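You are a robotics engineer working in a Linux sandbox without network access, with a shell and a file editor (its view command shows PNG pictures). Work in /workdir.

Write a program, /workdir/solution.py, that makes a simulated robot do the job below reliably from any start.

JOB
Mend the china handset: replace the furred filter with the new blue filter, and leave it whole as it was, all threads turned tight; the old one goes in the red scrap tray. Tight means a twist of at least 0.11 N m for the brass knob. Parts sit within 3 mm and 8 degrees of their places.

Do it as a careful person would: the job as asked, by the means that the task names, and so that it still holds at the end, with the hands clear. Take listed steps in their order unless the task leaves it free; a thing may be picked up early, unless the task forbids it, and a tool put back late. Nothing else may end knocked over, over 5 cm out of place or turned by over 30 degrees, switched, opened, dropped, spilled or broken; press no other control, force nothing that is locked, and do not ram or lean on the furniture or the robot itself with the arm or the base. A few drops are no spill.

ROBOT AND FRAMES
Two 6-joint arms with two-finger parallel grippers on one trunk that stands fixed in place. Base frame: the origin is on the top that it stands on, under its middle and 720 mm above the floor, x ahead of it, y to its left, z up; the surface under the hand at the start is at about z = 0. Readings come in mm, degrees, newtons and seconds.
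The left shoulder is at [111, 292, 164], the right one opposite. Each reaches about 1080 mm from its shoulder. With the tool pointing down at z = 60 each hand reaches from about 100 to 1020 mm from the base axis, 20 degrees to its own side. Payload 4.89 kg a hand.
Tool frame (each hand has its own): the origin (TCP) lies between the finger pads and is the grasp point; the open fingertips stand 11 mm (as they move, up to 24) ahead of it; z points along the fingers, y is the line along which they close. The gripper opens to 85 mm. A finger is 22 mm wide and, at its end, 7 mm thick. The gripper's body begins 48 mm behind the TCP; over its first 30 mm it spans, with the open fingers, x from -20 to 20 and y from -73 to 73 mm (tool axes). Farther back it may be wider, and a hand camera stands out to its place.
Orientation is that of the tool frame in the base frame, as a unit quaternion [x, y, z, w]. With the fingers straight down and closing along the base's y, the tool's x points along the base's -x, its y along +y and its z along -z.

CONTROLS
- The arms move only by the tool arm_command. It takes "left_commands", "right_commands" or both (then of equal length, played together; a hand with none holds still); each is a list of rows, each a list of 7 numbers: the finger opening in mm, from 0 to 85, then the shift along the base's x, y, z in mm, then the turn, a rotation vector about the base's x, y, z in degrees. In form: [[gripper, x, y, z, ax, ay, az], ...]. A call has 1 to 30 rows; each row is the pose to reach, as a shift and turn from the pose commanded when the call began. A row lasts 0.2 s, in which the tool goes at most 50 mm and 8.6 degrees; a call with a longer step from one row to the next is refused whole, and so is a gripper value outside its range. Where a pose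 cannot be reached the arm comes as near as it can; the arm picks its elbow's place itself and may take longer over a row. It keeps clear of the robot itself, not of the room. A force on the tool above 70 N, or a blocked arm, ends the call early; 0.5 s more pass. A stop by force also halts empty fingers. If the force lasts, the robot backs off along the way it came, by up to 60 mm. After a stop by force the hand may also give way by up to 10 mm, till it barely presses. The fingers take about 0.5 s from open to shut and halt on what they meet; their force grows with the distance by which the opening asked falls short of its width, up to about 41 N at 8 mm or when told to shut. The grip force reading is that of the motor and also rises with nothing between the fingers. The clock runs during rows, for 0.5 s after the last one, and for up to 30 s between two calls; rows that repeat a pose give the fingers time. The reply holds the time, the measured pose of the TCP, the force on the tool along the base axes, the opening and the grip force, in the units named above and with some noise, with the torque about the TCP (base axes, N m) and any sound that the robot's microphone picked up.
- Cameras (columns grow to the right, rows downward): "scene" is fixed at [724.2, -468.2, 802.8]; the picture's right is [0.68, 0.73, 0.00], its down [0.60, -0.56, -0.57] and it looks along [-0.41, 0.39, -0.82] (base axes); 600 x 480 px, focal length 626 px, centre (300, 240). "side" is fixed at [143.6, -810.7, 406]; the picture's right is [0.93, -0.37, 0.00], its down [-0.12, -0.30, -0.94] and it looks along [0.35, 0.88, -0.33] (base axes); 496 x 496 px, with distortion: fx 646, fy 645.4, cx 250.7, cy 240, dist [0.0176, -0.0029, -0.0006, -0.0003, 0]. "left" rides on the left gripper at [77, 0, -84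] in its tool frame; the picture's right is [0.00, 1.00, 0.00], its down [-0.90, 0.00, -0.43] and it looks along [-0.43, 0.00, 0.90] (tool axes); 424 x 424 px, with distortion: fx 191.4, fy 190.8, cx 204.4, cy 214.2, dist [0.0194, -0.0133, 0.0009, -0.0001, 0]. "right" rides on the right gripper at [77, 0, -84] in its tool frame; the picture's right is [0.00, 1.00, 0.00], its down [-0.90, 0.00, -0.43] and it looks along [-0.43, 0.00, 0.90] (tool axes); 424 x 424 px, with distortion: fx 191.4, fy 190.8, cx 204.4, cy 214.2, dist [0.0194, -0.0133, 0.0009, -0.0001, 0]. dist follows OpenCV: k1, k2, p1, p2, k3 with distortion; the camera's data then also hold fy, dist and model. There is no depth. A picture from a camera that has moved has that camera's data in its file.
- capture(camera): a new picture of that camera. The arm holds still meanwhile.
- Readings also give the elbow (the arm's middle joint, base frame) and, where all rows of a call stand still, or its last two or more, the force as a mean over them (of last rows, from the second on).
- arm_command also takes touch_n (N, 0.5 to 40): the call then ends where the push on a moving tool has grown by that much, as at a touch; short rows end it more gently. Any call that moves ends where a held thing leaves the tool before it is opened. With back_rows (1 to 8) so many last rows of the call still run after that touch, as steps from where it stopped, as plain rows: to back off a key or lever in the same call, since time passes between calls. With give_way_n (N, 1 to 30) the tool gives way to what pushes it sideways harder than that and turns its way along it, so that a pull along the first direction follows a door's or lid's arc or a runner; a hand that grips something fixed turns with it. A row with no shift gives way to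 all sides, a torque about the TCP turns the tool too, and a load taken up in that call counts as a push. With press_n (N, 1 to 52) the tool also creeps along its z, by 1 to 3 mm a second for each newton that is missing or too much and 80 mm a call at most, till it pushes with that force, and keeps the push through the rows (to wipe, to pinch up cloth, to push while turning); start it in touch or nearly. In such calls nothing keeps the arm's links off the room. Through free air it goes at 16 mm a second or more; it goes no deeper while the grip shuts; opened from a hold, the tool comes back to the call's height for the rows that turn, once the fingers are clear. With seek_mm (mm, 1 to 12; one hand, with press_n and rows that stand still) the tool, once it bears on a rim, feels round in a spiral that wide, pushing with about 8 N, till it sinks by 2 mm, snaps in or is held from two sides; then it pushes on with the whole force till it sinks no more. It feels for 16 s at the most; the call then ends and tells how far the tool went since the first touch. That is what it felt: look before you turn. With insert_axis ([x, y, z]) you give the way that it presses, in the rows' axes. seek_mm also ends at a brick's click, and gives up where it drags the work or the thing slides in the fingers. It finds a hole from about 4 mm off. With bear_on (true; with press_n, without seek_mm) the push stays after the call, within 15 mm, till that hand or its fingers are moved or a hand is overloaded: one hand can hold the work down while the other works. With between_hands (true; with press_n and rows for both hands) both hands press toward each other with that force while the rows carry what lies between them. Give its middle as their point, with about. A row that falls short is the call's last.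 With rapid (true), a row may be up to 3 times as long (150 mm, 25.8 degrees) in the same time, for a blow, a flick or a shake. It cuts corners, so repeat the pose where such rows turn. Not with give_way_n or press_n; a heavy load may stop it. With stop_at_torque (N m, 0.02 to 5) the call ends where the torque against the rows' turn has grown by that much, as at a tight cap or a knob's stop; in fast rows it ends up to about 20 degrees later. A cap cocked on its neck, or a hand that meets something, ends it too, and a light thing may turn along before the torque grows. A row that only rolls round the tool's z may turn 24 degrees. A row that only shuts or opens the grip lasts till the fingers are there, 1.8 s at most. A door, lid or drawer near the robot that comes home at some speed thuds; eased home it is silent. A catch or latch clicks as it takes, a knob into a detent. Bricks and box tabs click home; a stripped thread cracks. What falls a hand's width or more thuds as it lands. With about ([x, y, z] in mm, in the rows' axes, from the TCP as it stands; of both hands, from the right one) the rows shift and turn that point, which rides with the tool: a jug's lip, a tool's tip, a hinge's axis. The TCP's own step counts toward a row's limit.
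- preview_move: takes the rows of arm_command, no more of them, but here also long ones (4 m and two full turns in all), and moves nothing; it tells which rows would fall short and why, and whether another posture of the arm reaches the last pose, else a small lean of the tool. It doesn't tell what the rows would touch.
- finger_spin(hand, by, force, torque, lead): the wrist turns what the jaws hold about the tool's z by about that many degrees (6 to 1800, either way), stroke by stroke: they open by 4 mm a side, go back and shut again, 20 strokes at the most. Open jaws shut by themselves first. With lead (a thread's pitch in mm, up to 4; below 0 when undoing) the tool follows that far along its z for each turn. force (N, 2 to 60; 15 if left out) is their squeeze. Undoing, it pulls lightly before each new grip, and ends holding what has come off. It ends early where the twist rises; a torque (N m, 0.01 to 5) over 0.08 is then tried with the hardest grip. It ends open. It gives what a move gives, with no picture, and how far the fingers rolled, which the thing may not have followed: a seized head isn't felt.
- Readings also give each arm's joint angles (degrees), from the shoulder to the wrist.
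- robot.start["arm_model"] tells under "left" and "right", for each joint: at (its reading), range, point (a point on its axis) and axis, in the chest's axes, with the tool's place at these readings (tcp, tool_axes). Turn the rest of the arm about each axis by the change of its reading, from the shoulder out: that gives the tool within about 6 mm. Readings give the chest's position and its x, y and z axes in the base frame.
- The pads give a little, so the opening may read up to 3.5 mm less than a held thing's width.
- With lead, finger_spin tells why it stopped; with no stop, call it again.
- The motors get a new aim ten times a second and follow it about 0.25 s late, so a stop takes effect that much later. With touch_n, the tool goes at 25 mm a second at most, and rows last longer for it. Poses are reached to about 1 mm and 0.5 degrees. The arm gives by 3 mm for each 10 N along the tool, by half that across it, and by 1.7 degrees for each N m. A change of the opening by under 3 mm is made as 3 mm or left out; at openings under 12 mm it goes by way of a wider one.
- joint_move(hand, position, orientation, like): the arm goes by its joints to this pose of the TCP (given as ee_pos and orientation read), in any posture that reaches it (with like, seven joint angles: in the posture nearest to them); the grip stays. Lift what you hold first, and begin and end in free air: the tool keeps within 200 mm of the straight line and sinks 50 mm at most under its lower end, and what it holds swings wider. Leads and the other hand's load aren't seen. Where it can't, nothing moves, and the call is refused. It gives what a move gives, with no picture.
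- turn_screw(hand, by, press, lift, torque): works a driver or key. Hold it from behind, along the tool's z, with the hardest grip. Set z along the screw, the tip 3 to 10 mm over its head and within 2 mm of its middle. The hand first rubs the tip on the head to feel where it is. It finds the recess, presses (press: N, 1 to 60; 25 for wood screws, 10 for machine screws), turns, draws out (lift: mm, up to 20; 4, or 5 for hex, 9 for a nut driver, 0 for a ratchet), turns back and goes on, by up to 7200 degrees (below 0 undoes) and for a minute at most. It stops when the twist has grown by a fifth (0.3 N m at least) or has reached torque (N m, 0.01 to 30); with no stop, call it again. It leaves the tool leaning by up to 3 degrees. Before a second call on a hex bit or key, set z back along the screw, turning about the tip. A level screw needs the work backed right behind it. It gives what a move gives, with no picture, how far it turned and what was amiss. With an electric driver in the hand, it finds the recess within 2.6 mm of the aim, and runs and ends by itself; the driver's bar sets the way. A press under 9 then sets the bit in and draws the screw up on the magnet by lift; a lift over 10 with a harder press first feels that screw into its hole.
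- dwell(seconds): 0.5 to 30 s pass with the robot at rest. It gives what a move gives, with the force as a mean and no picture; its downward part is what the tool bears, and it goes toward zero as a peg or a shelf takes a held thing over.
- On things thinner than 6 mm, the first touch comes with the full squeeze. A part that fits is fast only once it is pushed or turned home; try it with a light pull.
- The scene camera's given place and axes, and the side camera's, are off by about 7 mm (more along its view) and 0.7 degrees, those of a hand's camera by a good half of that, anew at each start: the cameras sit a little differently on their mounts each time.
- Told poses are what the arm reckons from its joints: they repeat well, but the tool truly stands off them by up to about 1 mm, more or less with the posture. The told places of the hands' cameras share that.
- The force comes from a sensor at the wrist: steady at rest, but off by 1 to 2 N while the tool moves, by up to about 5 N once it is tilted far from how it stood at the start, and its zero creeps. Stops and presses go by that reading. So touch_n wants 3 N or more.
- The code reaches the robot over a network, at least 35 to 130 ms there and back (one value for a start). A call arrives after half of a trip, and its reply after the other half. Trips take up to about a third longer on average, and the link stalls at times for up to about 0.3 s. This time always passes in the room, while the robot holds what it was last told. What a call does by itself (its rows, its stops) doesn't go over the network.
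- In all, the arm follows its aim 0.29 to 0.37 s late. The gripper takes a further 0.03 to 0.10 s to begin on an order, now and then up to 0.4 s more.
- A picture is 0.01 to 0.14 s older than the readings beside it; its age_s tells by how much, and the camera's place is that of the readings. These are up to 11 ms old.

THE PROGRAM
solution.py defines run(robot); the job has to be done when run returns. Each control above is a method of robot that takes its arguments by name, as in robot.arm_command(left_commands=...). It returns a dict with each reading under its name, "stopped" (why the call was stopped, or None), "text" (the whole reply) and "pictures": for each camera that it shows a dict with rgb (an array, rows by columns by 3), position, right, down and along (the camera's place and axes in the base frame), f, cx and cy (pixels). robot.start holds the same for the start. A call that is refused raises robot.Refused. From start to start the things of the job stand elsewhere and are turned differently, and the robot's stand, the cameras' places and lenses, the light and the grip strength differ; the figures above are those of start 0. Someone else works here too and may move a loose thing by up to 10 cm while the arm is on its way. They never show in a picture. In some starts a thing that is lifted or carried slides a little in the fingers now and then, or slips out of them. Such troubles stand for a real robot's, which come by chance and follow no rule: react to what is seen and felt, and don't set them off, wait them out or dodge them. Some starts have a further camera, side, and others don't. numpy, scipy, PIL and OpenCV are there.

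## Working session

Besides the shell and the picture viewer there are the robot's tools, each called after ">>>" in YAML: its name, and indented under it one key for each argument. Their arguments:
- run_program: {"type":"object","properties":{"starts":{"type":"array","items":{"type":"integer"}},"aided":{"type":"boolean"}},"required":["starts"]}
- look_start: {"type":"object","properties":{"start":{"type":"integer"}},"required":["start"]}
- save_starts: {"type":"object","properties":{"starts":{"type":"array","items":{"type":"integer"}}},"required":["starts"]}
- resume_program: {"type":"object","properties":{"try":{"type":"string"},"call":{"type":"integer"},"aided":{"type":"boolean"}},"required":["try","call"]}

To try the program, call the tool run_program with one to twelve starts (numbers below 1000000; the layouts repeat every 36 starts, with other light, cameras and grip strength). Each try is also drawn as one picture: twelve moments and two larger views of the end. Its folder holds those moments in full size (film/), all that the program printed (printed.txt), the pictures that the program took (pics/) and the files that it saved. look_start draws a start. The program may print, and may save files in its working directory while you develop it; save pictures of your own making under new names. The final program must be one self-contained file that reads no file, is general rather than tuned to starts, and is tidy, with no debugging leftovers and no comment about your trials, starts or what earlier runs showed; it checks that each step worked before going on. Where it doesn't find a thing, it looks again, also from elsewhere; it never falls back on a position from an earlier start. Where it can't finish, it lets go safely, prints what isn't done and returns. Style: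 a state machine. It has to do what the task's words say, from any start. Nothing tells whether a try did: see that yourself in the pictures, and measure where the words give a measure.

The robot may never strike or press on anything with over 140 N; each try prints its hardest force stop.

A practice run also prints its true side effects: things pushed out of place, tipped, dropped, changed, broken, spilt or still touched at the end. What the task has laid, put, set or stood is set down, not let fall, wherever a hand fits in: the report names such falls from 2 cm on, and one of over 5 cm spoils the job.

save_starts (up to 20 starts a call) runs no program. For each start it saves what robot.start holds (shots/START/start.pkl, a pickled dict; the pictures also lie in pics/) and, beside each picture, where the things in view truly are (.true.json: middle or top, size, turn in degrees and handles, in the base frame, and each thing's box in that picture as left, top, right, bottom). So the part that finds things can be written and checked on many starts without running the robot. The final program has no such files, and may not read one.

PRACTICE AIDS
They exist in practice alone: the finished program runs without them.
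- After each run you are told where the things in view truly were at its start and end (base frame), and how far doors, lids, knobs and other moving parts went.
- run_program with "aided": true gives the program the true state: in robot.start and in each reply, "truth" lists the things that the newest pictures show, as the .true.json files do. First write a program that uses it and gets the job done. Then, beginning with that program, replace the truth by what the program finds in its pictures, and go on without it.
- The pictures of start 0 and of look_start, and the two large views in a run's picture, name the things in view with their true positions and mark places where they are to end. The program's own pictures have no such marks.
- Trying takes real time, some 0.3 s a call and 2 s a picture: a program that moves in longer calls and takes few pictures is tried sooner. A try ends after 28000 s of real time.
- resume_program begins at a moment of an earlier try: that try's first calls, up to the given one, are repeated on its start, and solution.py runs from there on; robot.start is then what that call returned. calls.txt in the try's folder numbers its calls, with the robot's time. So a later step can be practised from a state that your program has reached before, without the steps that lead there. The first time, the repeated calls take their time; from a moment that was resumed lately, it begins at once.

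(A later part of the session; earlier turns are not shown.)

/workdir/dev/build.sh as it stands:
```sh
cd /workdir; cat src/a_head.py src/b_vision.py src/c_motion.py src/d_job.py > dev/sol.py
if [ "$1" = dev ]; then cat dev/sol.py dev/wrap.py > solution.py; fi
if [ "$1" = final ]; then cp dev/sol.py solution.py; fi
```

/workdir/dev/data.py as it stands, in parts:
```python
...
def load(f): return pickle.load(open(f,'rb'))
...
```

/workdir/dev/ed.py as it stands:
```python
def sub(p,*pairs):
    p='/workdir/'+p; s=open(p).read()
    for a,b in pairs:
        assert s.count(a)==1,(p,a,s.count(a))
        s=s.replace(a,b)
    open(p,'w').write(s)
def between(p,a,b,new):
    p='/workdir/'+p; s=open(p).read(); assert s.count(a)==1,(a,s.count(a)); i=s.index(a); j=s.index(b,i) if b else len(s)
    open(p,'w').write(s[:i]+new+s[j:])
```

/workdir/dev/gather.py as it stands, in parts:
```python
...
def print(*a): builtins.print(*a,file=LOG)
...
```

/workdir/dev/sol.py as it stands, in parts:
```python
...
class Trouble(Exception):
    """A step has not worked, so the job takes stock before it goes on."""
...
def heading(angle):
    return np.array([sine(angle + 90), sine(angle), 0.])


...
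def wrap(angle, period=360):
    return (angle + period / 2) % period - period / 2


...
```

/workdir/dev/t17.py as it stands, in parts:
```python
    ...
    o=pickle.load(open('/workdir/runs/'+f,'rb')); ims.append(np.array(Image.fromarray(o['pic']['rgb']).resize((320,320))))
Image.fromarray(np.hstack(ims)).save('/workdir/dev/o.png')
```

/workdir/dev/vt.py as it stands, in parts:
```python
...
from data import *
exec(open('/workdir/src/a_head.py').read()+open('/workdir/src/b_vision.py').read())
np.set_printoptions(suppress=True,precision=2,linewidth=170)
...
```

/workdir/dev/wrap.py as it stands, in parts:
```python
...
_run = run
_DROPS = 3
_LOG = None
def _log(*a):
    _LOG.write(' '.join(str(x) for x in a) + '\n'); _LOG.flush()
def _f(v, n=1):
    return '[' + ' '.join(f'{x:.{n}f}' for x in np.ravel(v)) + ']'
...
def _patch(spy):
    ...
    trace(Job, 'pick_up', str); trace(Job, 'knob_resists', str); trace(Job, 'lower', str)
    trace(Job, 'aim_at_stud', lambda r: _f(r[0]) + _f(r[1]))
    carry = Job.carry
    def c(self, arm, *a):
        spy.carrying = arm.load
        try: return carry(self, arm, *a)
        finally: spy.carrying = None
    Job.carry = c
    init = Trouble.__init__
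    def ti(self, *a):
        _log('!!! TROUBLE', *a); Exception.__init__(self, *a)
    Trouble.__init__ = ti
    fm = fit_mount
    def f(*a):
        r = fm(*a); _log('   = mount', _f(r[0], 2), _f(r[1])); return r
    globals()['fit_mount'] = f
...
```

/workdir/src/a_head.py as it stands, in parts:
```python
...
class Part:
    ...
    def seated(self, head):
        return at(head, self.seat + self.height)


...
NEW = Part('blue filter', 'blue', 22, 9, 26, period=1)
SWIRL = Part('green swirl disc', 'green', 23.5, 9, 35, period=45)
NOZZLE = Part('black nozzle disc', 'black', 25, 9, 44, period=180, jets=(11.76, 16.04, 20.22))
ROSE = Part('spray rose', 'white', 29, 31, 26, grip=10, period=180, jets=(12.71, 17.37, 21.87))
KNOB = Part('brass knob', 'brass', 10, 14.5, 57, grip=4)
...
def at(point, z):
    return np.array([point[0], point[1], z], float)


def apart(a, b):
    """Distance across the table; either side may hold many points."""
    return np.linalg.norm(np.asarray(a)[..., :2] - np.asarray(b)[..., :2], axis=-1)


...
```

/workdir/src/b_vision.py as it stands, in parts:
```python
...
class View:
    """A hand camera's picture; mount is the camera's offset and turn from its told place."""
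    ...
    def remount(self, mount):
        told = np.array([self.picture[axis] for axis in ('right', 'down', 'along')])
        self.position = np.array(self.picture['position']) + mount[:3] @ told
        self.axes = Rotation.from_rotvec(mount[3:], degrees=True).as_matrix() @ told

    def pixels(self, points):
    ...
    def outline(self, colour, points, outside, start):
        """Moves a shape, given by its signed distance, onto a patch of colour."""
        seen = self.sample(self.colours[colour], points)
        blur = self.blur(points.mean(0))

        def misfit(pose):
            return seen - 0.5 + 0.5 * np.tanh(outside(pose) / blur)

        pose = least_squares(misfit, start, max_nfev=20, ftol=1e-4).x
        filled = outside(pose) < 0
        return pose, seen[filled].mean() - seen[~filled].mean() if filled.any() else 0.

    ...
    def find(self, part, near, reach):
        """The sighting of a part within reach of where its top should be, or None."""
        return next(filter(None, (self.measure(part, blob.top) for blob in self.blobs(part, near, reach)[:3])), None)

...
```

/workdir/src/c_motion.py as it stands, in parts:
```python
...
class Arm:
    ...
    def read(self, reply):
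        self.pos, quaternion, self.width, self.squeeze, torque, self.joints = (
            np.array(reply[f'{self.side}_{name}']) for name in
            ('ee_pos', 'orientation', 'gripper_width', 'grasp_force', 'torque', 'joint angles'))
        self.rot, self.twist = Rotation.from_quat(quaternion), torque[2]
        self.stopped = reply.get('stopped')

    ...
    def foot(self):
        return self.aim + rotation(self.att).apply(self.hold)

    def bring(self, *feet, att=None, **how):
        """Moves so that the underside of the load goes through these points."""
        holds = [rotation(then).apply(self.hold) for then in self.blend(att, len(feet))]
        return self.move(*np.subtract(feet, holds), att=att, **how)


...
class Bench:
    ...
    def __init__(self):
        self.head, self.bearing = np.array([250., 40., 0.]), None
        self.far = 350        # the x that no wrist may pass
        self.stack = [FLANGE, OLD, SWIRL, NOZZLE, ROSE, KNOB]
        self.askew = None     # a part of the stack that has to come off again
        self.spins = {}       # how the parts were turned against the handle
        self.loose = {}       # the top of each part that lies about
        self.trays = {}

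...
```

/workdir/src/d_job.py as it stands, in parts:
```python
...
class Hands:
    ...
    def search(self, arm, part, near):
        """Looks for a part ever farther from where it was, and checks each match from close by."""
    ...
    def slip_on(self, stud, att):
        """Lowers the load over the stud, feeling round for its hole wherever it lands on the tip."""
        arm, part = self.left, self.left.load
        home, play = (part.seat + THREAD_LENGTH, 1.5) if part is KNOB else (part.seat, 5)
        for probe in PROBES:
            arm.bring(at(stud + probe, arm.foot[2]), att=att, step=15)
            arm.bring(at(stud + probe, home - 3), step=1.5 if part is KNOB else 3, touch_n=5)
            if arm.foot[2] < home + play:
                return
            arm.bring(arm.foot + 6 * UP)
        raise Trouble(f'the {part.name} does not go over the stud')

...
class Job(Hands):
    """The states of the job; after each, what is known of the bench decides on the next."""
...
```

>>> run_program:
  starts: [300,301,302,303,304,305,306,307,308,309,310,311]

```text
start 300: the program ran to its end; ended at 749 s after 248 calls; force stops 0; side effects: none; picture: runs/020_start300/film.png
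truly, at the start (base frame, mm): china handset body middle [298.0, -30.0, 33.0], turned -90.0 degrees; blue filter middle [285.0, 256.0, 9.0], turned 119.0 degrees; spray rose middle [298.0, 42.0, 42.0], turned -90.0 degrees; brass knob middle [298.0, 42.0, 64.0], turned -90.0 degrees; scrap top [357.0, -304.0, 4.0], turned -79.0 degrees; cleaning sponge middle [650.0, 130.0, 277.0]; bathroom cleaner spray middle [661.0, 250.0, 374.0], turned -180.0 degrees; tile sponge middle [650.0, 10.0, 277.0]; bathroom cleaner trigger middle [693.0, 250.0, 437.0], turned to -0.0 degrees (shut 0.0, open 22.0); glass cleaner spray middle [661.0, 380.0, 374.0], turned -180.0 degrees; handset leaflet middle [576.0, -357.0, 133.0], turned -91.0 degrees; red scrap tray middle [357.0, -304.0, 8.0], turned -79.0 degrees; white spares tray middle [313.0, 272.0, 8.0], turned -72.0 degrees
truly, at the end (base frame, mm): china handset body middle [299.0, -29.0, 33.0], turned -90.0 degrees; blue filter middle [299.0, 42.0, 31.0], turned 110.0 degrees; spray rose middle [299.0, 43.0, 42.0], turned -90.0 degrees; brass knob middle [299.0, 42.0, 64.0], turned -110.0 degrees; furred filter middle [357.0, -304.0, 9.0], turned -90.0 degrees; scrap top [357.0, -304.0, 4.0], turned -79.0 degrees; red scrap tray middle [357.0, -304.0, 8.0], turned -79.0 degrees; glass cleaner spray middle [661.0, 380.0, 374.0], turned -180.0 degrees; handset leaflet middle [576.0, -357.0, 133.0], turned -91.0 degrees; white spares tray middle [313.0, 272.0, 8.0], turned -72.0 degrees; bathroom cleaner spray middle [661.0, 250.0, 374.0], turned -180.0 degrees; bathroom cleaner trigger middle [693.0, 250.0, 437.0], turned to -0.0 degrees (shut 0.0, open 22.0); cleaning sponge middle [650.0, 130.0, 277.0]
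truly, parts that move: bathroom cleaner trigger turns from 0 (shut) to 22 (open) degrees: -0 at the start, -0 to -0 on the way, -0 at the end
The handset is mended, and the furred filter lies in the scrap tray.

start 301: the program ran to its end; ended at 762 s after 256 calls; force stops 0; side effects: none; picture: runs/020_start301/film.png
truly, at the start (base frame, mm): china handset body middle [198.0, -130.0, 33.0], turned -90.0 degrees; blue filter middle [145.0, 162.0, 5.0], turned -125.0 degrees; spray rose middle [198.0, -58.0, 42.0], turned -90.0 degrees; brass knob middle [198.0, -58.0, 64.0], turned -90.0 degrees; scrap top [200.0, -366.0, 4.0], turned -95.0 degrees; cleaning sponge middle [550.0, 30.0, 277.0]; tile sponge middle [550.0, -90.0, 277.0]; bathroom cleaner spray middle [561.0, 150.0, 374.0], turned -180.0 degrees; glass cleaner spray middle [561.0, 280.0, 374.0], turned -180.0 degrees; handset leaflet middle [493.0, -385.0, 133.0], turned -83.0 degrees
truly, at the end (base frame, mm): china handset body middle [197.0, -129.0, 33.0], turned -90.0 degrees; blue filter middle [197.0, -57.0, 31.0], turned -125.0 degrees; spray rose middle [197.0, -57.0, 42.0], turned -89.0 degrees; brass knob middle [197.0, -57.0, 64.0], turned -117.0 degrees; furred filter middle [218.0, -358.0, 9.0], turned -69.0 degrees; scrap top [200.0, -366.0, 4.0], turned -95.0 degrees; glass cleaner spray middle [561.0, 280.0, 374.0], turned -180.0 degrees; handset leaflet middle [493.0, -385.0, 133.0], turned -83.0 degrees; glass cleaner trigger middle [593.0, 280.0, 437.0], turned to -0.0 degrees (shut 0.0, open 22.0); guest towel middle [531.0, 683.0, 341.0], its own corners [[543.0, 546.0, 218.0], [556.0, 817.0, 226.0], [522.0, 815.0, 224.0], [514.0, 550.0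, 228.0]], 12% lying open; tile sponge middle [550.0, -90.0, 277.0]; red scrap tray middle [200.0, -366.0, 8.0], turned -95.0 degrees; bathroom cleaner spray middle [561.0, 150.0, 374.0], turned -180.0 degrees; white spares tray middle [254.0, 153.0, 8.0], turned -83.0 degrees; cleaning sponge middle [550.0, 30.0, 277.0]
truly, parts that move: glass cleaner trigger turns from 0 (shut) to 22 (open) degrees: -0 at the start, -0 to -0 on the way, -0 at the end
The handset is mended, and the furred filter lies in the scrap tray.

start 302: the program ran to its end; ended at 797 s after 275 calls; force stops 0; side effects: none; picture: runs/020_start302/film.png
truly, at the start (base frame, mm): china handset body middle [298.0, -30.0, 33.0], turned -90.0 degrees; blue filter middle [290.0, 256.0, 9.0], turned 157.0 degrees; spray rose middle [298.0, 42.0, 42.0], turned -90.0 degrees; brass knob middle [298.0, 42.0, 64.0], turned -90.0 degrees; scrap top [334.0, -339.0, 4.0], turned -124.0 degrees; cleaning sponge middle [650.0, 130.0, 277.0]; bathroom cleaner spray middle [661.0, 250.0, 374.0], turned -180.0 degrees; tile sponge middle [650.0, 10.0, 277.0]; handset leaflet middle [580.0, -334.0, 133.0], turned -96.0 degrees; glass cleaner spray middle [661.0, 380.0, 374.0], turned -180.0 degrees; red scrap tray middle [334.0, -339.0, 8.0], turned -124.0 degrees; white spares tray middle [321.0, 212.0, 8.0], turned -91.0 degrees
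truly, at the end (base frame, mm): china handset body middle [301.0, -30.0, 33.0], turned -88.0 degrees; blue filter middle [299.0, 41.0, 31.0], turned -155.0 degrees; spray rose middle [299.0, 41.0, 42.0], turned -89.0 degrees; brass knob middle [299.0, 41.0, 64.0], turned -99.0 degrees; furred filter middle [334.0, -338.0, 9.0], turned -89.0 degrees; scrap top [334.0, -339.0, 4.0], turned -124.0 degrees; red scrap tray middle [334.0, -339.0, 8.0], turned -124.0 degrees; handset leaflet middle [580.0, -334.0, 133.0], turned -96.0 degrees; bathroom cleaner spray middle [661.0, 250.0, 374.0], turned -180.0 degrees; white spares tray middle [321.0, 212.0, 8.0], turned -91.0 degrees; cleaning sponge middle [650.0, 130.0, 277.0]
The handset is mended, and the furred filter lies in the scrap tray.

start 303: the program ran to its end; ended at 721 s after 248 calls; force stops 0; side effects: none; picture: runs/020_start303/film.png
truly, at the start (base frame, mm): china handset body middle [298.0, -30.0, 33.0], turned -90.0 degrees; blue filter middle [338.0, 228.0, 9.0], turned 28.0 degrees; spray rose middle [298.0, 42.0, 42.0], turned -90.0 degrees; brass knob middle [298.0, 42.0, 64.0], turned -90.0 degrees; scrap top [355.0, -356.0, 4.0], turned -97.0 degrees; bathroom cleaner spray middle [661.0, 250.0, 374.0], turned -180.0 degrees; cleaning sponge middle [650.0, 130.0, 277.0]; glass cleaner spray middle [661.0, 380.0, 374.0], turned -180.0 degrees; tile sponge middle [650.0, 10.0, 277.0]; handset leaflet middle [595.0, -320.0, 133.0], turned -95.0 degrees; white spares tray middle [341.0, 237.0, 8.0], turned -106.0 degrees; red scrap tray middle [355.0, -356.0, 8.0], turned -97.0 degrees
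truly, at the end (base frame, mm): china handset body middle [298.0, -29.0, 33.0], turned -89.0 degrees; blue filter middle [297.0, 42.0, 31.0], turned 28.0 degrees; spray rose middle [297.0, 42.0, 42.0], turned -90.0 degrees; brass knob middle [297.0, 42.0, 64.0], turned -111.0 degrees; furred filter middle [355.0, -356.0, 9.0], turned -89.0 degrees; scrap top [355.0, -356.0, 4.0], turned -97.0 degrees; red scrap tray middle [355.0, -356.0, 8.0], turned -97.0 degrees; handset leaflet middle [595.0, -320.0, 133.0], turned -95.0 degrees; white spares tray middle [341.0, 237.0, 8.0], turned -106.0 degrees; bathroom cleaner spray middle [661.0, 250.0, 374.0], turned -180.0 degrees; cleaning sponge middle [650.0, 130.0, 277.0]
The handset is mended, and the furred filter lies in the scrap tray.

start 304: the program ran to its end; ended at 727 s after 250 calls; force stops 0; side effects: none; picture: runs/020_start304/film.png
truly, at the start (base frame, mm): china handset body middle [198.0, -130.0, 33.0], turned -90.0 degrees; blue filter middle [201.0, 188.0, 9.0], turned -140.0 degrees; spray rose middle [198.0, -58.0, 42.0], turned -90.0 degrees; brass knob middle [198.0, -58.0, 64.0], turned -90.0 degrees; scrap top [239.0, -424.0, 4.0], turned -121.0 degrees; tile sponge middle [550.0, -90.0, 277.0]; cleaning sponge middle [550.0, 30.0, 277.0]; bathroom cleaner spray middle [561.0, 150.0, 374.0], turned -180.0 degrees; bathroom cleaner trigger middle [593.0, 150.0, 437.0], turned to -0.0 degrees (shut 0.0, open 22.0); glass cleaner spray middle [561.0, 280.0, 374.0], turned -180.0 degrees; handset leaflet middle [495.0, -423.0, 133.0], turned -89.0 degrees; glass cleaner trigger middle [593.0, 280.0, 437.0], turned to -0.0 degrees (shut 0.0, open 22.0);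 white spares tray middle [237.0, 166.0, 8.0], turned -56.0 degrees
truly, at the end (base frame, mm): china handset body middle [199.0, -128.0, 33.0], turned -90.0 degrees; blue filter middle [199.0, -57.0, 31.0], turned -114.0 degrees; spray rose middle [200.0, -57.0, 42.0], turned -91.0 degrees; brass knob middle [200.0, -57.0, 64.0], turned -110.0 degrees; furred filter middle [260.0, -424.0, 9.0], turned -91.0 degrees; scrap top [239.0, -424.0, 4.0], turned -121.0 degrees; glass cleaner spray middle [561.0, 280.0, 374.0], turned -180.0 degrees; handset leaflet middle [495.0, -423.0, 133.0], turned -89.0 degrees; glass cleaner trigger middle [593.0, 280.0, 437.0], turned to -0.0 degrees (shut 0.0, open 22.0); guest towel middle [531.0, 683.0, 341.0], its own corners [[543.0, 546.0, 218.0], [556.0, 817.0, 226.0], [522.0, 815.0, 224.0], [514.0, 550.0, 228.0]], 12% lying open; red scrap tray middle [239.0, -424.0, 8.0], turned -121.0 degrees; tile sponge middle [550.0, -90.0, 277.0]; bathroom cleaner spray middle [561.0, 150.0, 374.0], turned -180.0 degrees; bathroom cleaner trigger middle [593.0, 150.0, 437.0], turned to -0.0 degrees (shut 0.0, open 22.0); white spares tray middle [237.0, 166.0, 8.0], turned -56.0 degrees; cleaning sponge middle [550.0, 30.0, 277.0]
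truly, parts that move: bathroom cleaner trigger turns from 0 (shut) to 22 (open) degrees: -0 at the start, -0 to -0 on the way, -0 at the end; glass cleaner trigger turns from 0 (shut) to 22 (open) degrees: -0 at the start, -0 to -0 on the way, -0 at the end
The handset is mended, and the furred filter lies in the scrap tray.

start 305: the program ran to its end; ended at 739 s after 249 calls; force stops 0; side effects: none; picture: runs/020_start305/film.png
truly, at the start (base frame, mm): china handset body middle [248.0, -80.0, 33.0], turned -90.0 degrees; blue filter middle [243.0, 188.0, 9.0], turned -53.0 degrees; spray rose middle [248.0, -8.0, 42.0], turned -90.0 degrees; brass knob middle [248.0, -8.0, 64.0], turned -90.0 degrees; scrap top [274.0, -370.0, 4.0], turned -64.0 degrees; cleaning sponge middle [600.0, 80.0, 277.0]; tile sponge middle [600.0, -40.0, 277.0]; bathroom cleaner spray middle [611.0, 200.0, 374.0], turned -180.0 degrees; glass cleaner spray middle [611.0, 330.0, 374.0], turned -180.0 degrees; handset leaflet middle [526.0, -381.0, 133.0], turned -82.0 degrees; red scrap tray middle [274.0, -370.0, 8.0], turned -64.0 degrees; white spares tray middle [282.0, 203.0, 8.0], turned -113.0 degrees
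truly, at the end (base frame, mm): china handset body middle [250.0, -79.0, 33.0], turned -90.0 degrees; blue filter middle [250.0, -7.0, 31.0], turned -35.0 degrees; spray rose middle [250.0, -6.0, 42.0], turned -88.0 degrees; brass knob middle [250.0, -7.0, 64.0], turned -56.0 degrees; furred filter middle [293.0, -365.0, 9.0], turned -76.0 degrees; scrap top [274.0, -370.0, 4.0], turned -64.0 degrees; glass cleaner spray middle [611.0, 330.0, 374.0], turned -180.0 degrees; handset leaflet middle [526.0, -381.0, 133.0], turned -82.0 degrees; red scrap tray middle [274.0, -370.0, 8.0], turned -64.0 degrees; bathroom cleaner spray middle [611.0, 200.0, 374.0], turned -180.0 degrees; white spares tray middle [282.0, 202.0, 8.0], turned -113.0 degrees; guest towel middle [581.0, 733.0, 341.0], its own corners [[593.0, 596.0, 218.0], [606.0, 867.0, 226.0], [572.0, 865.0, 224.0], [564.0, 600.0, 228.0]], 12% lying open; tile sponge middle [600.0, -40.0, 277.0]; cleaning sponge middle [600.0, 80.0, 277.0]
The handset is mended, and the furred filter lies in the scrap tray.

start 306: the program ran to its end; ended at 723 s after 255 calls; force stops 0; side effects: none; picture: runs/020_start306/film.png
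truly, at the start (base frame, mm): china handset body middle [298.0, -30.0, 33.0], turned -90.0 degrees; blue filter middle [340.0, 265.0, 9.0], turned -50.0 degrees; spray rose middle [298.0, 42.0, 42.0], turned -90.0 degrees; brass knob middle [298.0, 42.0, 64.0], turned -90.0 degrees; scrap top [305.0, -344.0, 4.0], turned -122.0 degrees; bathroom cleaner spray middle [661.0, 250.0, 374.0], turned -180.0 degrees; cleaning sponge middle [650.0, 130.0, 277.0]; glass cleaner spray middle [661.0, 380.0, 374.0], turned -180.0 degrees; tile sponge middle [650.0, 10.0, 277.0]; handset leaflet middle [587.0, -280.0, 133.0], turned -98.0 degrees; white spares tray middle [348.0, 284.0, 8.0], turned -94.0 degrees
truly, at the end (base frame, mm): china handset body middle [300.0, -28.0, 33.0], turned -89.0 degrees; blue filter middle [299.0, 43.0, 31.0], turned -50.0 degrees; spray rose middle [299.0, 43.0, 42.0], turned -88.0 degrees; brass knob middle [299.0, 43.0, 64.0], turned -102.0 degrees; furred filter middle [315.0, -340.0, 9.0], turned -72.0 degrees; scrap top [305.0, -344.0, 4.0], turned -122.0 degrees; red scrap tray middle [305.0, -344.0, 8.0], turned -122.0 degrees; white spares tray middle [348.0, 284.0, 8.0], turned -94.0 degrees; handset leaflet middle [587.0, -280.0, 133.0], turned -98.0 degrees; bathroom cleaner spray middle [661.0, 250.0, 374.0], turned -180.0 degrees; cleaning sponge middle [650.0, 130.0, 277.0]
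The handset is mended, and the furred filter lies in the scrap tray.

start 307: the program ran to its end; ended at 787 s after 252 calls; force stops 0; side effects: none; picture: runs/020_start307/film.png
truly, at the start (base frame, mm): china handset body middle [248.0, -80.0, 33.0], turned -90.0 degrees; blue filter middle [189.0, 159.0, 5.0], turned 174.0 degrees; spray rose middle [248.0, -8.0, 42.0], turned -90.0 degrees; brass knob middle [248.0, -8.0, 64.0], turned -90.0 degrees; scrap top [281.0, -319.0, 4.0], turned -90.0 degrees; tile sponge middle [600.0, -40.0, 277.0]; cleaning sponge middle [600.0, 80.0, 277.0]; bathroom cleaner spray middle [611.0, 200.0, 374.0], turned -180.0 degrees; handset leaflet middle [526.0, -383.0, 133.0], turned -93.0 degrees; white spares tray middle [307.0, 229.0, 8.0], turned -108.0 degrees; red scrap tray middle [281.0, -319.0, 8.0], turned -90.0 degrees
truly, at the end (base frame, mm): china handset body middle [251.0, -80.0, 33.0], turned -89.0 degrees; spray rose middle [251.0, -8.0, 42.0], turned -89.0 degrees; brass knob middle [250.0, -8.0, 64.0], turned 52.0 degrees; furred filter middle [300.0, -310.0, 9.0], turned -65.0 degrees; scrap top [281.0, -319.0, 4.0], turned -90.0 degrees; handset leaflet middle [526.0, -383.0, 133.0], turned -93.0 degrees; red scrap tray middle [281.0, -319.0, 8.0], turned -90.0 degrees; white spares tray middle [307.0, 229.0, 8.0], turned -108.0 degrees; tile sponge middle [600.0, -40.0, 277.0]
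The handset is mended, and the furred filter lies in the scrap tray.

start 308: the program ran to its end; ended at 756 s after 263 calls; force stops 0; side effects: none; picture: runs/020_start308/film.png
truly, at the start (base frame, mm): china handset body middle [248.0, -80.0, 33.0], turned -90.0 degrees; blue filter middle [198.0, 237.0, 5.0], turned 119.0 degrees; spray rose middle [248.0, -8.0, 42.0], turned -90.0 degrees; brass knob middle [248.0, -8.0, 64.0], turned -90.0 degrees; scrap top [248.0, -398.0, 4.0], turned -79.0 degrees; cleaning sponge middle [600.0, 80.0, 277.0]; tile sponge middle [600.0, -40.0, 277.0]; bathroom cleaner spray middle [611.0, 200.0, 374.0], turned -180.0 degrees; glass cleaner spray middle [611.0, 330.0, 374.0], turned -180.0 degrees; handset leaflet middle [519.0, -382.0, 133.0], turned -99.0 degrees; red scrap tray middle [248.0, -398.0, 8.0], turned -79.0 degrees; white spares tray middle [307.0, 215.0, 8.0], turned -97.0 degrees
truly, at the end (base frame, mm): china handset body middle [250.0, -81.0, 33.0], turned -89.0 degrees; blue filter middle [249.0, -10.0, 31.0], turned 118.0 degrees; spray rose middle [249.0, -10.0, 42.0], turned -90.0 degrees; brass knob middle [249.0, -9.0, 64.0], turned -102.0 degrees; furred filter middle [268.0, -395.0, 9.0], turned -74.0 degrees; scrap top [248.0, -398.0, 4.0], turned -79.0 degrees; glass cleaner spray middle [611.0, 330.0, 374.0], turned -180.0 degrees; handset leaflet middle [519.0, -382.0, 133.0], turned -99.0 degrees; red scrap tray middle [248.0, -398.0, 8.0], turned -79.0 degrees; bathroom cleaner spray middle [611.0, 200.0, 374.0], turned -180.0 degrees; white spares tray middle [307.0, 215.0, 8.0], turned -97.0 degrees; guest towel middle [581.0, 733.0, 341.0],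 its own corners [[593.0, 596.0, 218.0], [606.0, 867.0, 226.0], [572.0, 865.0, 224.0], [564.0, 600.0, 228.0]], 12% lying open; tile sponge middle [600.0, -40.0, 277.0]; cleaning sponge middle [600.0, 80.0, 277.0]
The handset is mended, and the furred filter lies in the scrap tray.

start 309: the program ran to its end; ended at 724 s after 245 calls; force stops 0; side effects: none; picture: runs/020_start309/film.png
truly, at the start (base frame, mm): china handset body middle [198.0, -130.0, 33.0], turned -90.0 degrees; blue filter middle [206.0, 154.0, 9.0], turned -166.0 degrees; spray rose middle [198.0, -58.0, 42.0], turned -90.0 degrees; brass knob middle [198.0, -58.0, 64.0], turned -90.0 degrees; scrap top [235.0, -409.0, 4.0], turned -113.0 degrees; tile sponge middle [550.0, -90.0, 277.0]; cleaning sponge middle [550.0, 30.0, 277.0]; bathroom cleaner spray middle [561.0, 150.0, 374.0], turned -180.0 degrees; handset leaflet middle [490.0, -392.0, 133.0], turned -83.0 degrees; glass cleaner spray middle [561.0, 280.0, 374.0], turned -180.0 degrees; white spares tray middle [200.0, 112.0, 8.0], turned -84.0 degrees; red scrap tray middle [235.0, -409.0, 8.0], turned -113.0 degrees
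truly, at the end (base frame, mm): china handset body middle [197.0, -130.0, 33.0], turned -89.0 degrees; blue filter middle [196.0, -58.0, 31.0], turned -96.0 degrees; spray rose middle [197.0, -58.0, 42.0], turned -85.0 degrees; brass knob middle [196.0, -58.0, 64.0], turned -106.0 degrees; furred filter middle [255.0, -407.0, 9.0], turned -86.0 degrees; scrap top [235.0, -409.0, 4.0], turned -113.0 degrees; handset leaflet middle [490.0, -392.0, 133.0], turned -83.0 degrees; red scrap tray middle [235.0, -409.0, 8.0], turned -113.0 degrees; tile sponge middle [550.0, -90.0, 277.0]; bathroom cleaner spray middle [561.0, 150.0, 374.0], turned -180.0 degrees; cleaning sponge middle [550.0, 30.0, 277.0]
The handset is mended, and the furred filter lies in the scrap tray.

start 310: the program ran to its end; ended at 758 s after 262 calls; force stops 0; side effects: none; picture: runs/020_start310/film.png
truly, at the start (base frame, mm): china handset body middle [298.0, -30.0, 33.0], turned -90.0 degrees; blue filter middle [251.0, 282.0, 5.0], turned 144.0 degrees; spray rose middle [298.0, 42.0, 42.0], turned -90.0 degrees; brass knob middle [298.0, 42.0, 64.0], turned -90.0 degrees; scrap top [287.0, -277.0, 4.0], turned -110.0 degrees; bathroom cleaner spray middle [661.0, 250.0, 374.0], turned -180.0 degrees; cleaning sponge middle [650.0, 130.0, 277.0]; glass cleaner spray middle [661.0, 380.0, 374.0], turned -180.0 degrees; tile sponge middle [650.0, 10.0, 277.0]; handset leaflet middle [579.0, -325.0, 133.0], turned -100.0 degrees; white spares tray middle [357.0, 206.0, 8.0], turned -84.0 degrees
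truly, at the end (base frame, mm): china handset body middle [299.0, -30.0, 33.0], turned -89.0 degrees; blue filter middle [298.0, 42.0, 31.0], turned 145.0 degrees; spray rose middle [298.0, 42.0, 42.0], turned -90.0 degrees; brass knob middle [297.0, 42.0, 64.0], turned -104.0 degrees; furred filter middle [288.0, -276.0, 9.0], turned -89.0 degrees; scrap top [287.0, -277.0, 4.0], turned -110.0 degrees; red scrap tray middle [287.0, -277.0, 8.0], turned -110.0 degrees; glass cleaner spray middle [661.0, 380.0, 374.0], turned -180.0 degrees; handset leaflet middle [579.0, -325.0, 133.0], turned -100.0 degrees; bathroom cleaner spray middle [661.0, 250.0, 374.0], turned -180.0 degrees; white spares tray middle [357.0, 206.0, 8.0], turned -84.0 degrees; cleaning sponge middle [650.0, 130.0, 277.0]
The handset is mended, and the furred filter lies in the scrap tray.

start 311: the program ran to its end; ended at 746 s after 253 calls; force stops 0; side effects: none; picture: runs/020_start311/film.png
truly, at the start (base frame, mm): china handset body middle [198.0, -130.0, 33.0], turned -90.0 degrees; blue filter middle [148.0, 148.0, 5.0], turned 143.0 degrees; spray rose middle [198.0, -58.0, 42.0], turned -90.0 degrees; brass knob middle [198.0, -58.0, 64.0], turned -90.0 degrees; scrap top [209.0, -444.0, 4.0], turned -84.0 degrees; tile sponge middle [550.0, -90.0, 277.0]; cleaning sponge middle [550.0, 30.0, 277.0]; bathroom cleaner spray middle [561.0, 150.0, 374.0], turned -180.0 degrees; handset leaflet middle [486.0, -402.0, 133.0], turned -81.0 degrees; glass cleaner spray middle [561.0, 280.0, 374.0], turned -180.0 degrees; red scrap tray middle [209.0, -444.0, 8.0], turned -84.0 degrees; diverter collar middle [426.0, -592.0, -119.0], turned -90.0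 degrees; bell shroud middle [360.0, -580.0, -107.0], turned -90.0 degrees
truly, at the end (base frame, mm): china handset body middle [201.0, -127.0, 33.0], turned -89.0 degrees; blue filter middle [201.0, -56.0, 31.0], turned 146.0 degrees; spray rose middle [201.0, -56.0, 42.0], turned -90.0 degrees; brass knob middle [200.0, -55.0, 64.0], turned -45.0 degrees; furred filter middle [228.0, -446.0, 9.0], turned -98.0 degrees; scrap top [209.0, -444.0, 4.0], turned -84.0 degrees; handset leaflet middle [486.0, -402.0, 133.0], turned -81.0 degrees; guest towel middle [531.0, 683.0, 341.0], its own corners [[543.0, 546.0, 218.0], [556.0, 817.0, 226.0], [522.0, 815.0, 224.0], [514.0, 550.0, 228.0]], 12% lying open; tile sponge middle [550.0, -90.0, 277.0]; red scrap tray middle [209.0, -444.0, 8.0], turned -84.0 degrees; bathroom cleaner spray middle [561.0, 150.0, 374.0], turned -180.0 degrees; white spares tray middle [257.0, 191.0, 8.0], turned -91.0 degrees; cleaning sponge middle [550.0, 30.0, 277.0]
The handset is mended, and the furred filter lies in the scrap tray.
```

View /workdir/runs/020_start307/film.png

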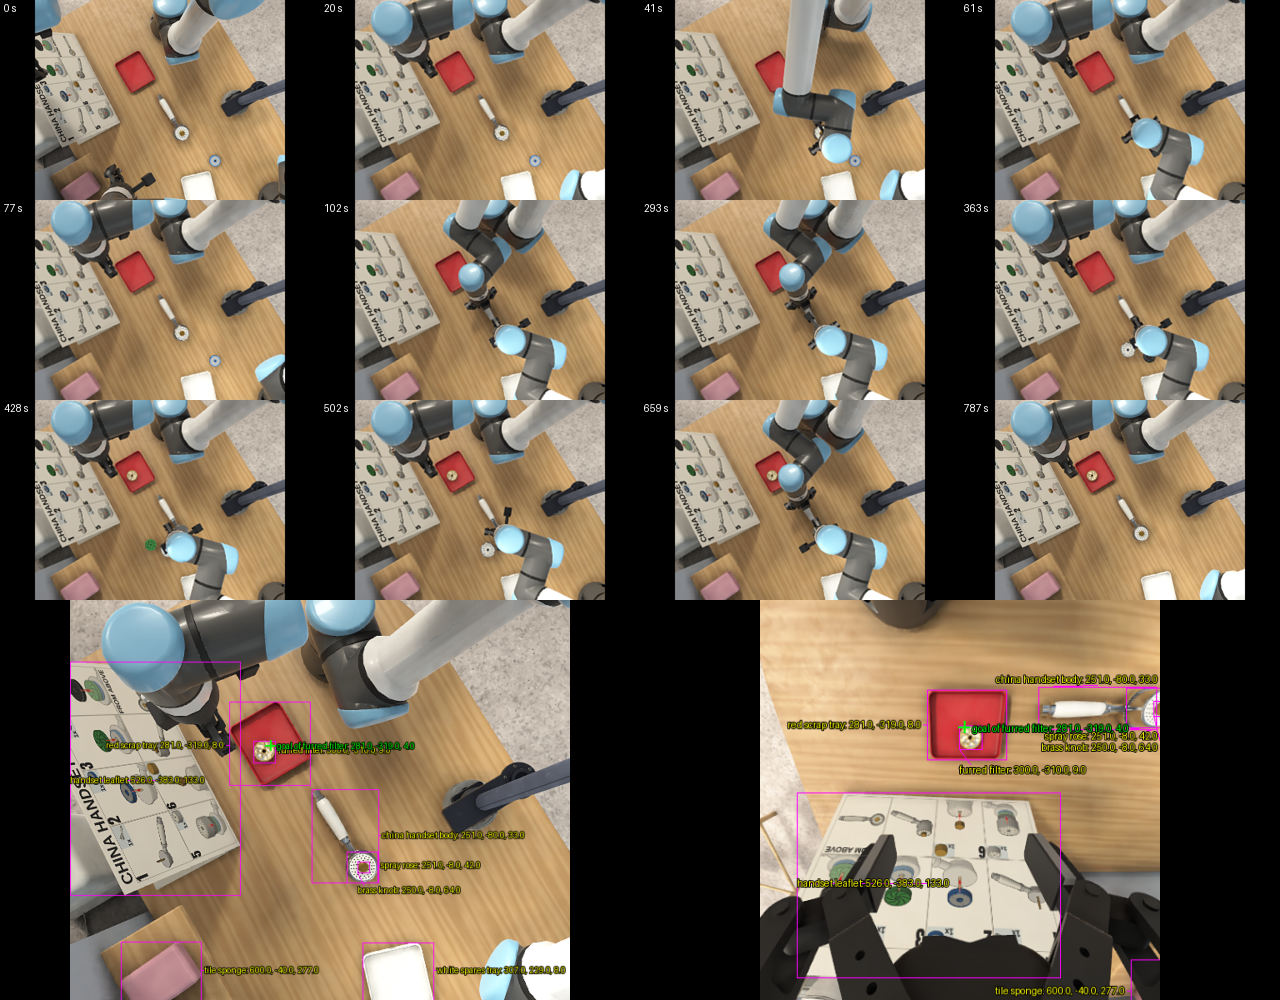

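```bash
cd /workdir; ls runs/020_start307 runs/020_start307/pics | tr '\n' ' '; tail -32 runs/020_start307/calls.txt | cut -c1-200
```

```text
runs/020_start307: calls.txt film film.png pics printed.txt solution.py  runs/020_start307/pics: 000_left.json 000_left.png 000_right.json 000_right.png 000_scene.json 000_scene.png 000_side.json 000_side.png 009_left.json 009_left.png 011_left.json 011_left.png 015_right.json 015_right.png 018_right.json 018_right.png 021_right.json 021_right.png 024_right.json 024_right.png 027_right.json 027_right.png 030_right.json 030_right.png 034_left.json 034_left.png 036_left.json 036_left.png 039_left.json 039_left.png 042_left.json 042_left.png 045_left.json 045_left.png 048_left.json 048_left.png 050_left.json 050_left.png 052_left.json 052_left.png 055_left.json 055_left.png 057_left.json 057_left.png 061_left.json 061_left.png 065_left.json 065_left.png 089_left.json 089_left.png 091_left.json 091_left.png 103_left.json 103_left.png 105_left.json 105_left.png 117_left.json 117_left.png 120_left.json 120_left.png 131_left.json 131_left.png 135_right.json 135_right.png 137_right.json 137_right.png 149_right.json 149_right.png 151_right.json 151_right.png 157_left.json 157_left.png 164_left.json 164_left.png 170_left.json 170_left.png 175_left.json 175_left.png 182_left.json 182_left.png 188_left.json 188_left.png 193_left.json 193_left.png 196_left.json 196_left.png 198_left.json 198_left.png 201_left.json 201_left.png 206_left.json 206_left.png 212_left.json 212_left.png 219_left.json 219_left.png 224_left.json 224_left.png 230_left.json 230_left.png 237_left.json 237_left.png 242_left.json 242_left.png 248_left.json 248_left.png 251_left.json 251_left.png 255_left.json 255_left.png 280_left.json 280_left.png 282_left.json 282_left.png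 285_right.json 285_right.png 287_right.json 287_right.png 221 558.4 s arm_command
222 560.0 s arm_command
223 560.1 s capture
224 562.4 s arm_command
225 564.8 s arm_command
226 607.6 s finger_spin
227 608.8 s arm_command
228 659.1 s finger_spin
229 660.3 s arm_command
230 713.0 s finger_spin
231 714.2 s arm_command
232 752.2 s finger_spin
233 757.8 s arm_command
234 759.4 s arm_command
235 761.0 s arm_command
236 762.6 s arm_command
237 764.2 s arm_command
238 765.4 s arm_command
239 767.0 s arm_command
240 768.4 s arm_command
241 769.6 s arm_command
242 773.2 s arm_command
243 774.9 s arm_command
244 775.0 s capture
245 777.0 s arm_command
246 777.1 s capture
247 780.9 s arm_command
248 783.1 s arm_command
249 783.2 s capture
250 785.0 s arm_command
251 785.1 s capture
252 787.0 s arm_command
```

```bash
cd /workdir && cat > dev/inner.py <<'EOF'
# montage of the stud after each inner disc was fitted, from the pictures of plain runs
import sys,glob,json,numpy as np
from PIL import Image,ImageDraw
exec(open('/workdir/src/a_head.py').read()+open('/workdir/src/b_vision.py').read())
rows=[]
for r in sys.argv[1:]:
    views=[]
    for f in sorted(glob.glob(f'/workdir/runs/{r}/pics/*_left.json')):
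        j=json.load(open(f)); 
        if not 170<j['position'][2]<200: continue
        j['rgb']=np.array(Image.open(f[:-4]+'png').convert('RGB')); views.append(j)
    last=View(views[-1],np.zeros(6)); head=last.find(ROSE,at(last.position+[77,0,0],57),30).top
    views=[View(j,np.zeros(6)) for j in views if apart(np.array(j['position'])+[77,0,0],head)<9][::-1]
    col=[]; out=[]; i=0
    for P in (KNOB,NOZZLE,SWIRL,NEW):
        for k,v in enumerate(views[i:],i):
            s=v.find(P,P.seated(head),8)
            if s and (s.level or P is KNOB): break
        else: out.append(f'{P.name} MISSING'); col.append(np.zeros((110,110,3),np.uint8)); continue
        i=k+1; y,x=v.pixels(at(head,45)).astype(int); col.append(v.picture['rgb'][y-55:y+55,x-55:x+55]); out.append(f'{P.colour} off {apart(s.top,head):.1f} tilt {s.tilt:.1f}')
    print(r[-3:],'; '.join(out[::-1])); im=Image.fromarray(np.vstack(col[::-1])); ImageDraw.Draw(im).text((2,2),r.split('start')[1],fill=(0,0,0)); rows.append(np.array(im))
Image.fromarray(np.hstack(rows)).save('/workdir/dev/o.png')
EOF
python3 -c "
import json;print(json.load(open('runs/020_start307/pics/170_left.json')).keys())"; python3 dev/inner.py $(ls runs | grep ^020)
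```

```text
dict_keys(['position', 'right', 'down', 'along', 'f', 'cx', 'cy', 'fy', 'dist', 'model', 'age_s'])
300 blue off 0.5 tilt 2.0; green off 0.4 tilt 1.4; black off 0.4 tilt 0.1; brass off 0.4 tilt 0.0
301 blue off 0.6 tilt 0.9; green off 1.4 tilt 1.4; black off 0.5 tilt 0.2; brass off 0.6 tilt 0.0
302 blue off 0.6 tilt 1.3; green off 0.6 tilt 1.1; black off 0.9 tilt 0.2; brass off 0.6 tilt 0.0
303 blue off 0.6 tilt 1.6; green off 1.2 tilt 2.0; black off 1.0 tilt 0.3; brass off 0.6 tilt 0.0
304 blue filter MISSING; green swirl disc MISSING; black nozzle disc MISSING; brass knob MISSING
305 blue filter MISSING; green swirl disc MISSING; black nozzle disc MISSING; brass off 5.0 tilt 0.0
306 blue filter MISSING; green swirl disc MISSING; black nozzle disc MISSING; brass off 5.7 tilt 0.0
307 blue off 1.0 tilt 1.1; green off 1.1 tilt 1.5; black off 1.8 tilt 0.1; brass off 0.7 tilt 0.0
308 blue off 1.0 tilt 1.3; green off 0.8 tilt 1.7; black off 0.5 tilt 0.1; brass off 0.6 tilt 0.0
309 blue off 1.0 tilt 1.2; green off 0.7 tilt 1.4; black off 0.8 tilt 0.2; brass off 0.4 tilt 0.0
310 blue off 0.6 tilt 0.9; green off 0.3 tilt 1.1; black off 0.8 tilt 0.4; brass off 0.4 tilt 0.0
311 blue off 3.1 tilt 1.3; green off 3.4 tilt 1.3; black off 2.7 tilt 0.2; brass off 0.6 tilt 0.0
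```

View /workdir/dev/o.png

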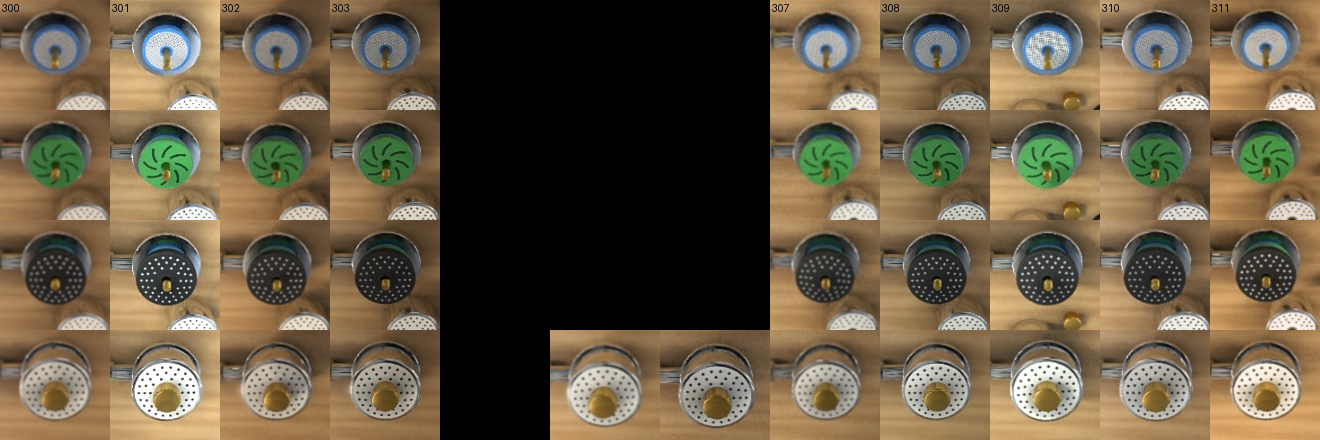

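```bash
cd /workdir && sed -i 's/head=last.find(ROSE,at(last.position+\[77,0,0\],57),30).top/head=last.slide(last.find(ROSE,at(last.position+[77,0,0],57),30).top,57)/; s/head)<9\]/head)<12]/; s/if s and (s.level or P is KNOB): break/if s: s.top=v.slide(s.top,P.seat+P.height); break/' dev/inner.py && python3 dev/inner.py 020_start304 020_start305 020_start306
```

```text
304 blue off 0.9 tilt 0.6; green off 0.8 tilt 1.1; black off 1.2 tilt 0.2; brass off 0.4 tilt 0.0
305 blue off 3.3 tilt 2.5; green off 1.4 tilt 0.9; black off 1.4 tilt 0.3; brass off 0.6 tilt 0.0
306 blue off 2.0 tilt 1.2; green off 1.4 tilt 2.4; black off 0.9 tilt 0.3; brass off 0.4 tilt 0.0
```

View /workdir/dev/o.png

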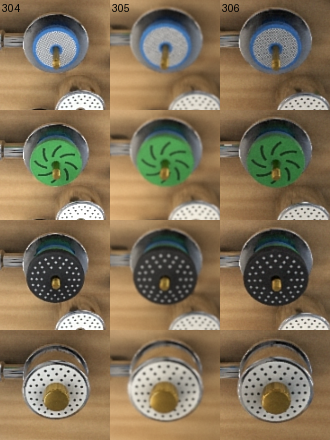

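```bash
cd /workdir && cat > dev/moved.py <<'EOF'
# things that changed place between two pictures with no grasp between
import pickle,glob,sys,re,numpy as np
for r in sys.argv[1:]:
    L=open(f'/workdir/runs/{r}/log.txt').read().split('\n'); last={}; held=None; out=[]
    for l in L:
        m=re.match(r'\* grasp \w+ (.*?) \[',l)
        if m: held=m[1]; last.pop(held,None)
        if l.startswith('   = lower') or 'slipped' in l or l.startswith('* slip_on'): last.pop(held,None); held=None
        c=re.match(r'  #(\d+) capture (\w+)',l)
        if c:
            for t in pickle.load(open(f'/workdir/runs/{r}/p{int(c[1]):03d}_{c[2]}.pkl','rb'))['truth'] or []:
                if 'centre' not in t or t['name']==held: continue
                p=np.array(t['centre'][:2])
                if t['name'] in last and np.linalg.norm(p-last[t['name']])>12: out.append(f"{t['name']} #{c[1]} {last[t['name']].astype(int)}->{p.astype(int)}")
                last[t['name']]=p
    if out: print(r,'; '.join(out)[:260])
EOF
python3 dev/moved.py $(ls runs | grep -E '^01[6-9]')
```

```text
016_start158 china handset body #140 [298 -30]->[298 -62]; white spares tray #140 [321 212]->[363  -6]; white spares tray #150 [363  -6]->[456 102]; white spares tray #175 [456 102]->[436  69]
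017_start191 black nozzle disc #185 [268  92]->[232 145]
017_start193 brass knob #214 [225  22]->[152  64]
018_start249 brass knob #215 [227  21]->[172  83]
019_start253 black nozzle disc #175 [248 121]->[339 150]
019_start262 china handset body #244 [ 198 -129]->[ 216 -112]
```

```bash
cd /workdir && python3 - <<'EOF'
import glob,re
from collections import Counter
C=Counter()
for f in glob.glob('runs/01[789]*/log.txt'):
    L=open(f).read().split('\n')
    for i,l in enumerate(L):
        if l.startswith('* slip_on'):
            j=i+1; last=None
            while L[j].startswith('  #'):
                if 'touch_n' in L[j]: last=L[j]
                j+=1
            n=int(re.search(r' (\d+)r ',last)[1]); m=re.search(r'row (\d+)',last)
            C[(n-int(m[1])) if m else None]+=1
print(C)
EOF
cat > dev/e2.py <<'EOF'
from ed import *
sub('src/b_vision.py',
("if filled.any() else 0.","if 0 < filled.mean() < 1 else 0."))
sub('src/d_job.py',
('''            arm.bring(at(stud + probe, home - 3), step=1.5 if part is KNOB else 3, touch_n=5)
            if arm.foot[2] < home + play:
''','''            if arm.bring(at(stud + probe, home - 6), step=1.5 if part is KNOB else 3, touch_n=5):
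                raise Trouble(f'the {part.name} has not met the handset')
            if arm.foot[2] < home + play:
'''))
sub('src/c_motion.py',
('''        self.head, self.bearing = np.array([250., 40., 0.]), None
''','''        self.head = np.array([250., 40., 0.])     # until it is seen, where the search begins
        self.bearing = None   # of the handle from the head
'''))
sub('dev/wrap.py',
('_DROPS = 3','_DROPS = 0\n_SHIFTS = 1'),
('''    init = Trouble.__init__
''','''    if _SHIFTS:
        rng = spy.rng; n = Counter()
        plan = dict(H={int(x) for x in rng.choice(np.arange(3, 17), 2, replace=False)}, G={int(rng.integers(1, 11))}, T={3})
        def due(kind):
            n[kind] += 1
            if n[kind] not in plan[kind]: return np.zeros(3)
            d = rng.uniform(25, 100) * heading(rng.uniform(0, 360)); _log('!!! INJECT shift', kind, n[kind], _f(d, 0)); return d
        note, grasp, tray = Job.note_handset, Job.grasp, Job.find_tray
        def nh(self, view, seen):
            note(self, view, seen); self.bench.head = self.bench.head + due('H')
        def gr(self, arm, part, top, *a): return grasp(self, arm, part, top + due('G'), *a)
        def ft(self, arm):
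            t = tray(self, arm); t.centre = t.centre + due('T'); return t
        Job.note_handset, Job.grasp, Job.find_tray = nh, gr, ft
    init = Trouble.__init__
'''))
EOF
cd dev && python3 e2.py && cd .. && sh dev/build.sh dev && python3 -c "import solution"
```

```text
Counter({0: 133, 1: 14, 5: 1, 2: 1})
```

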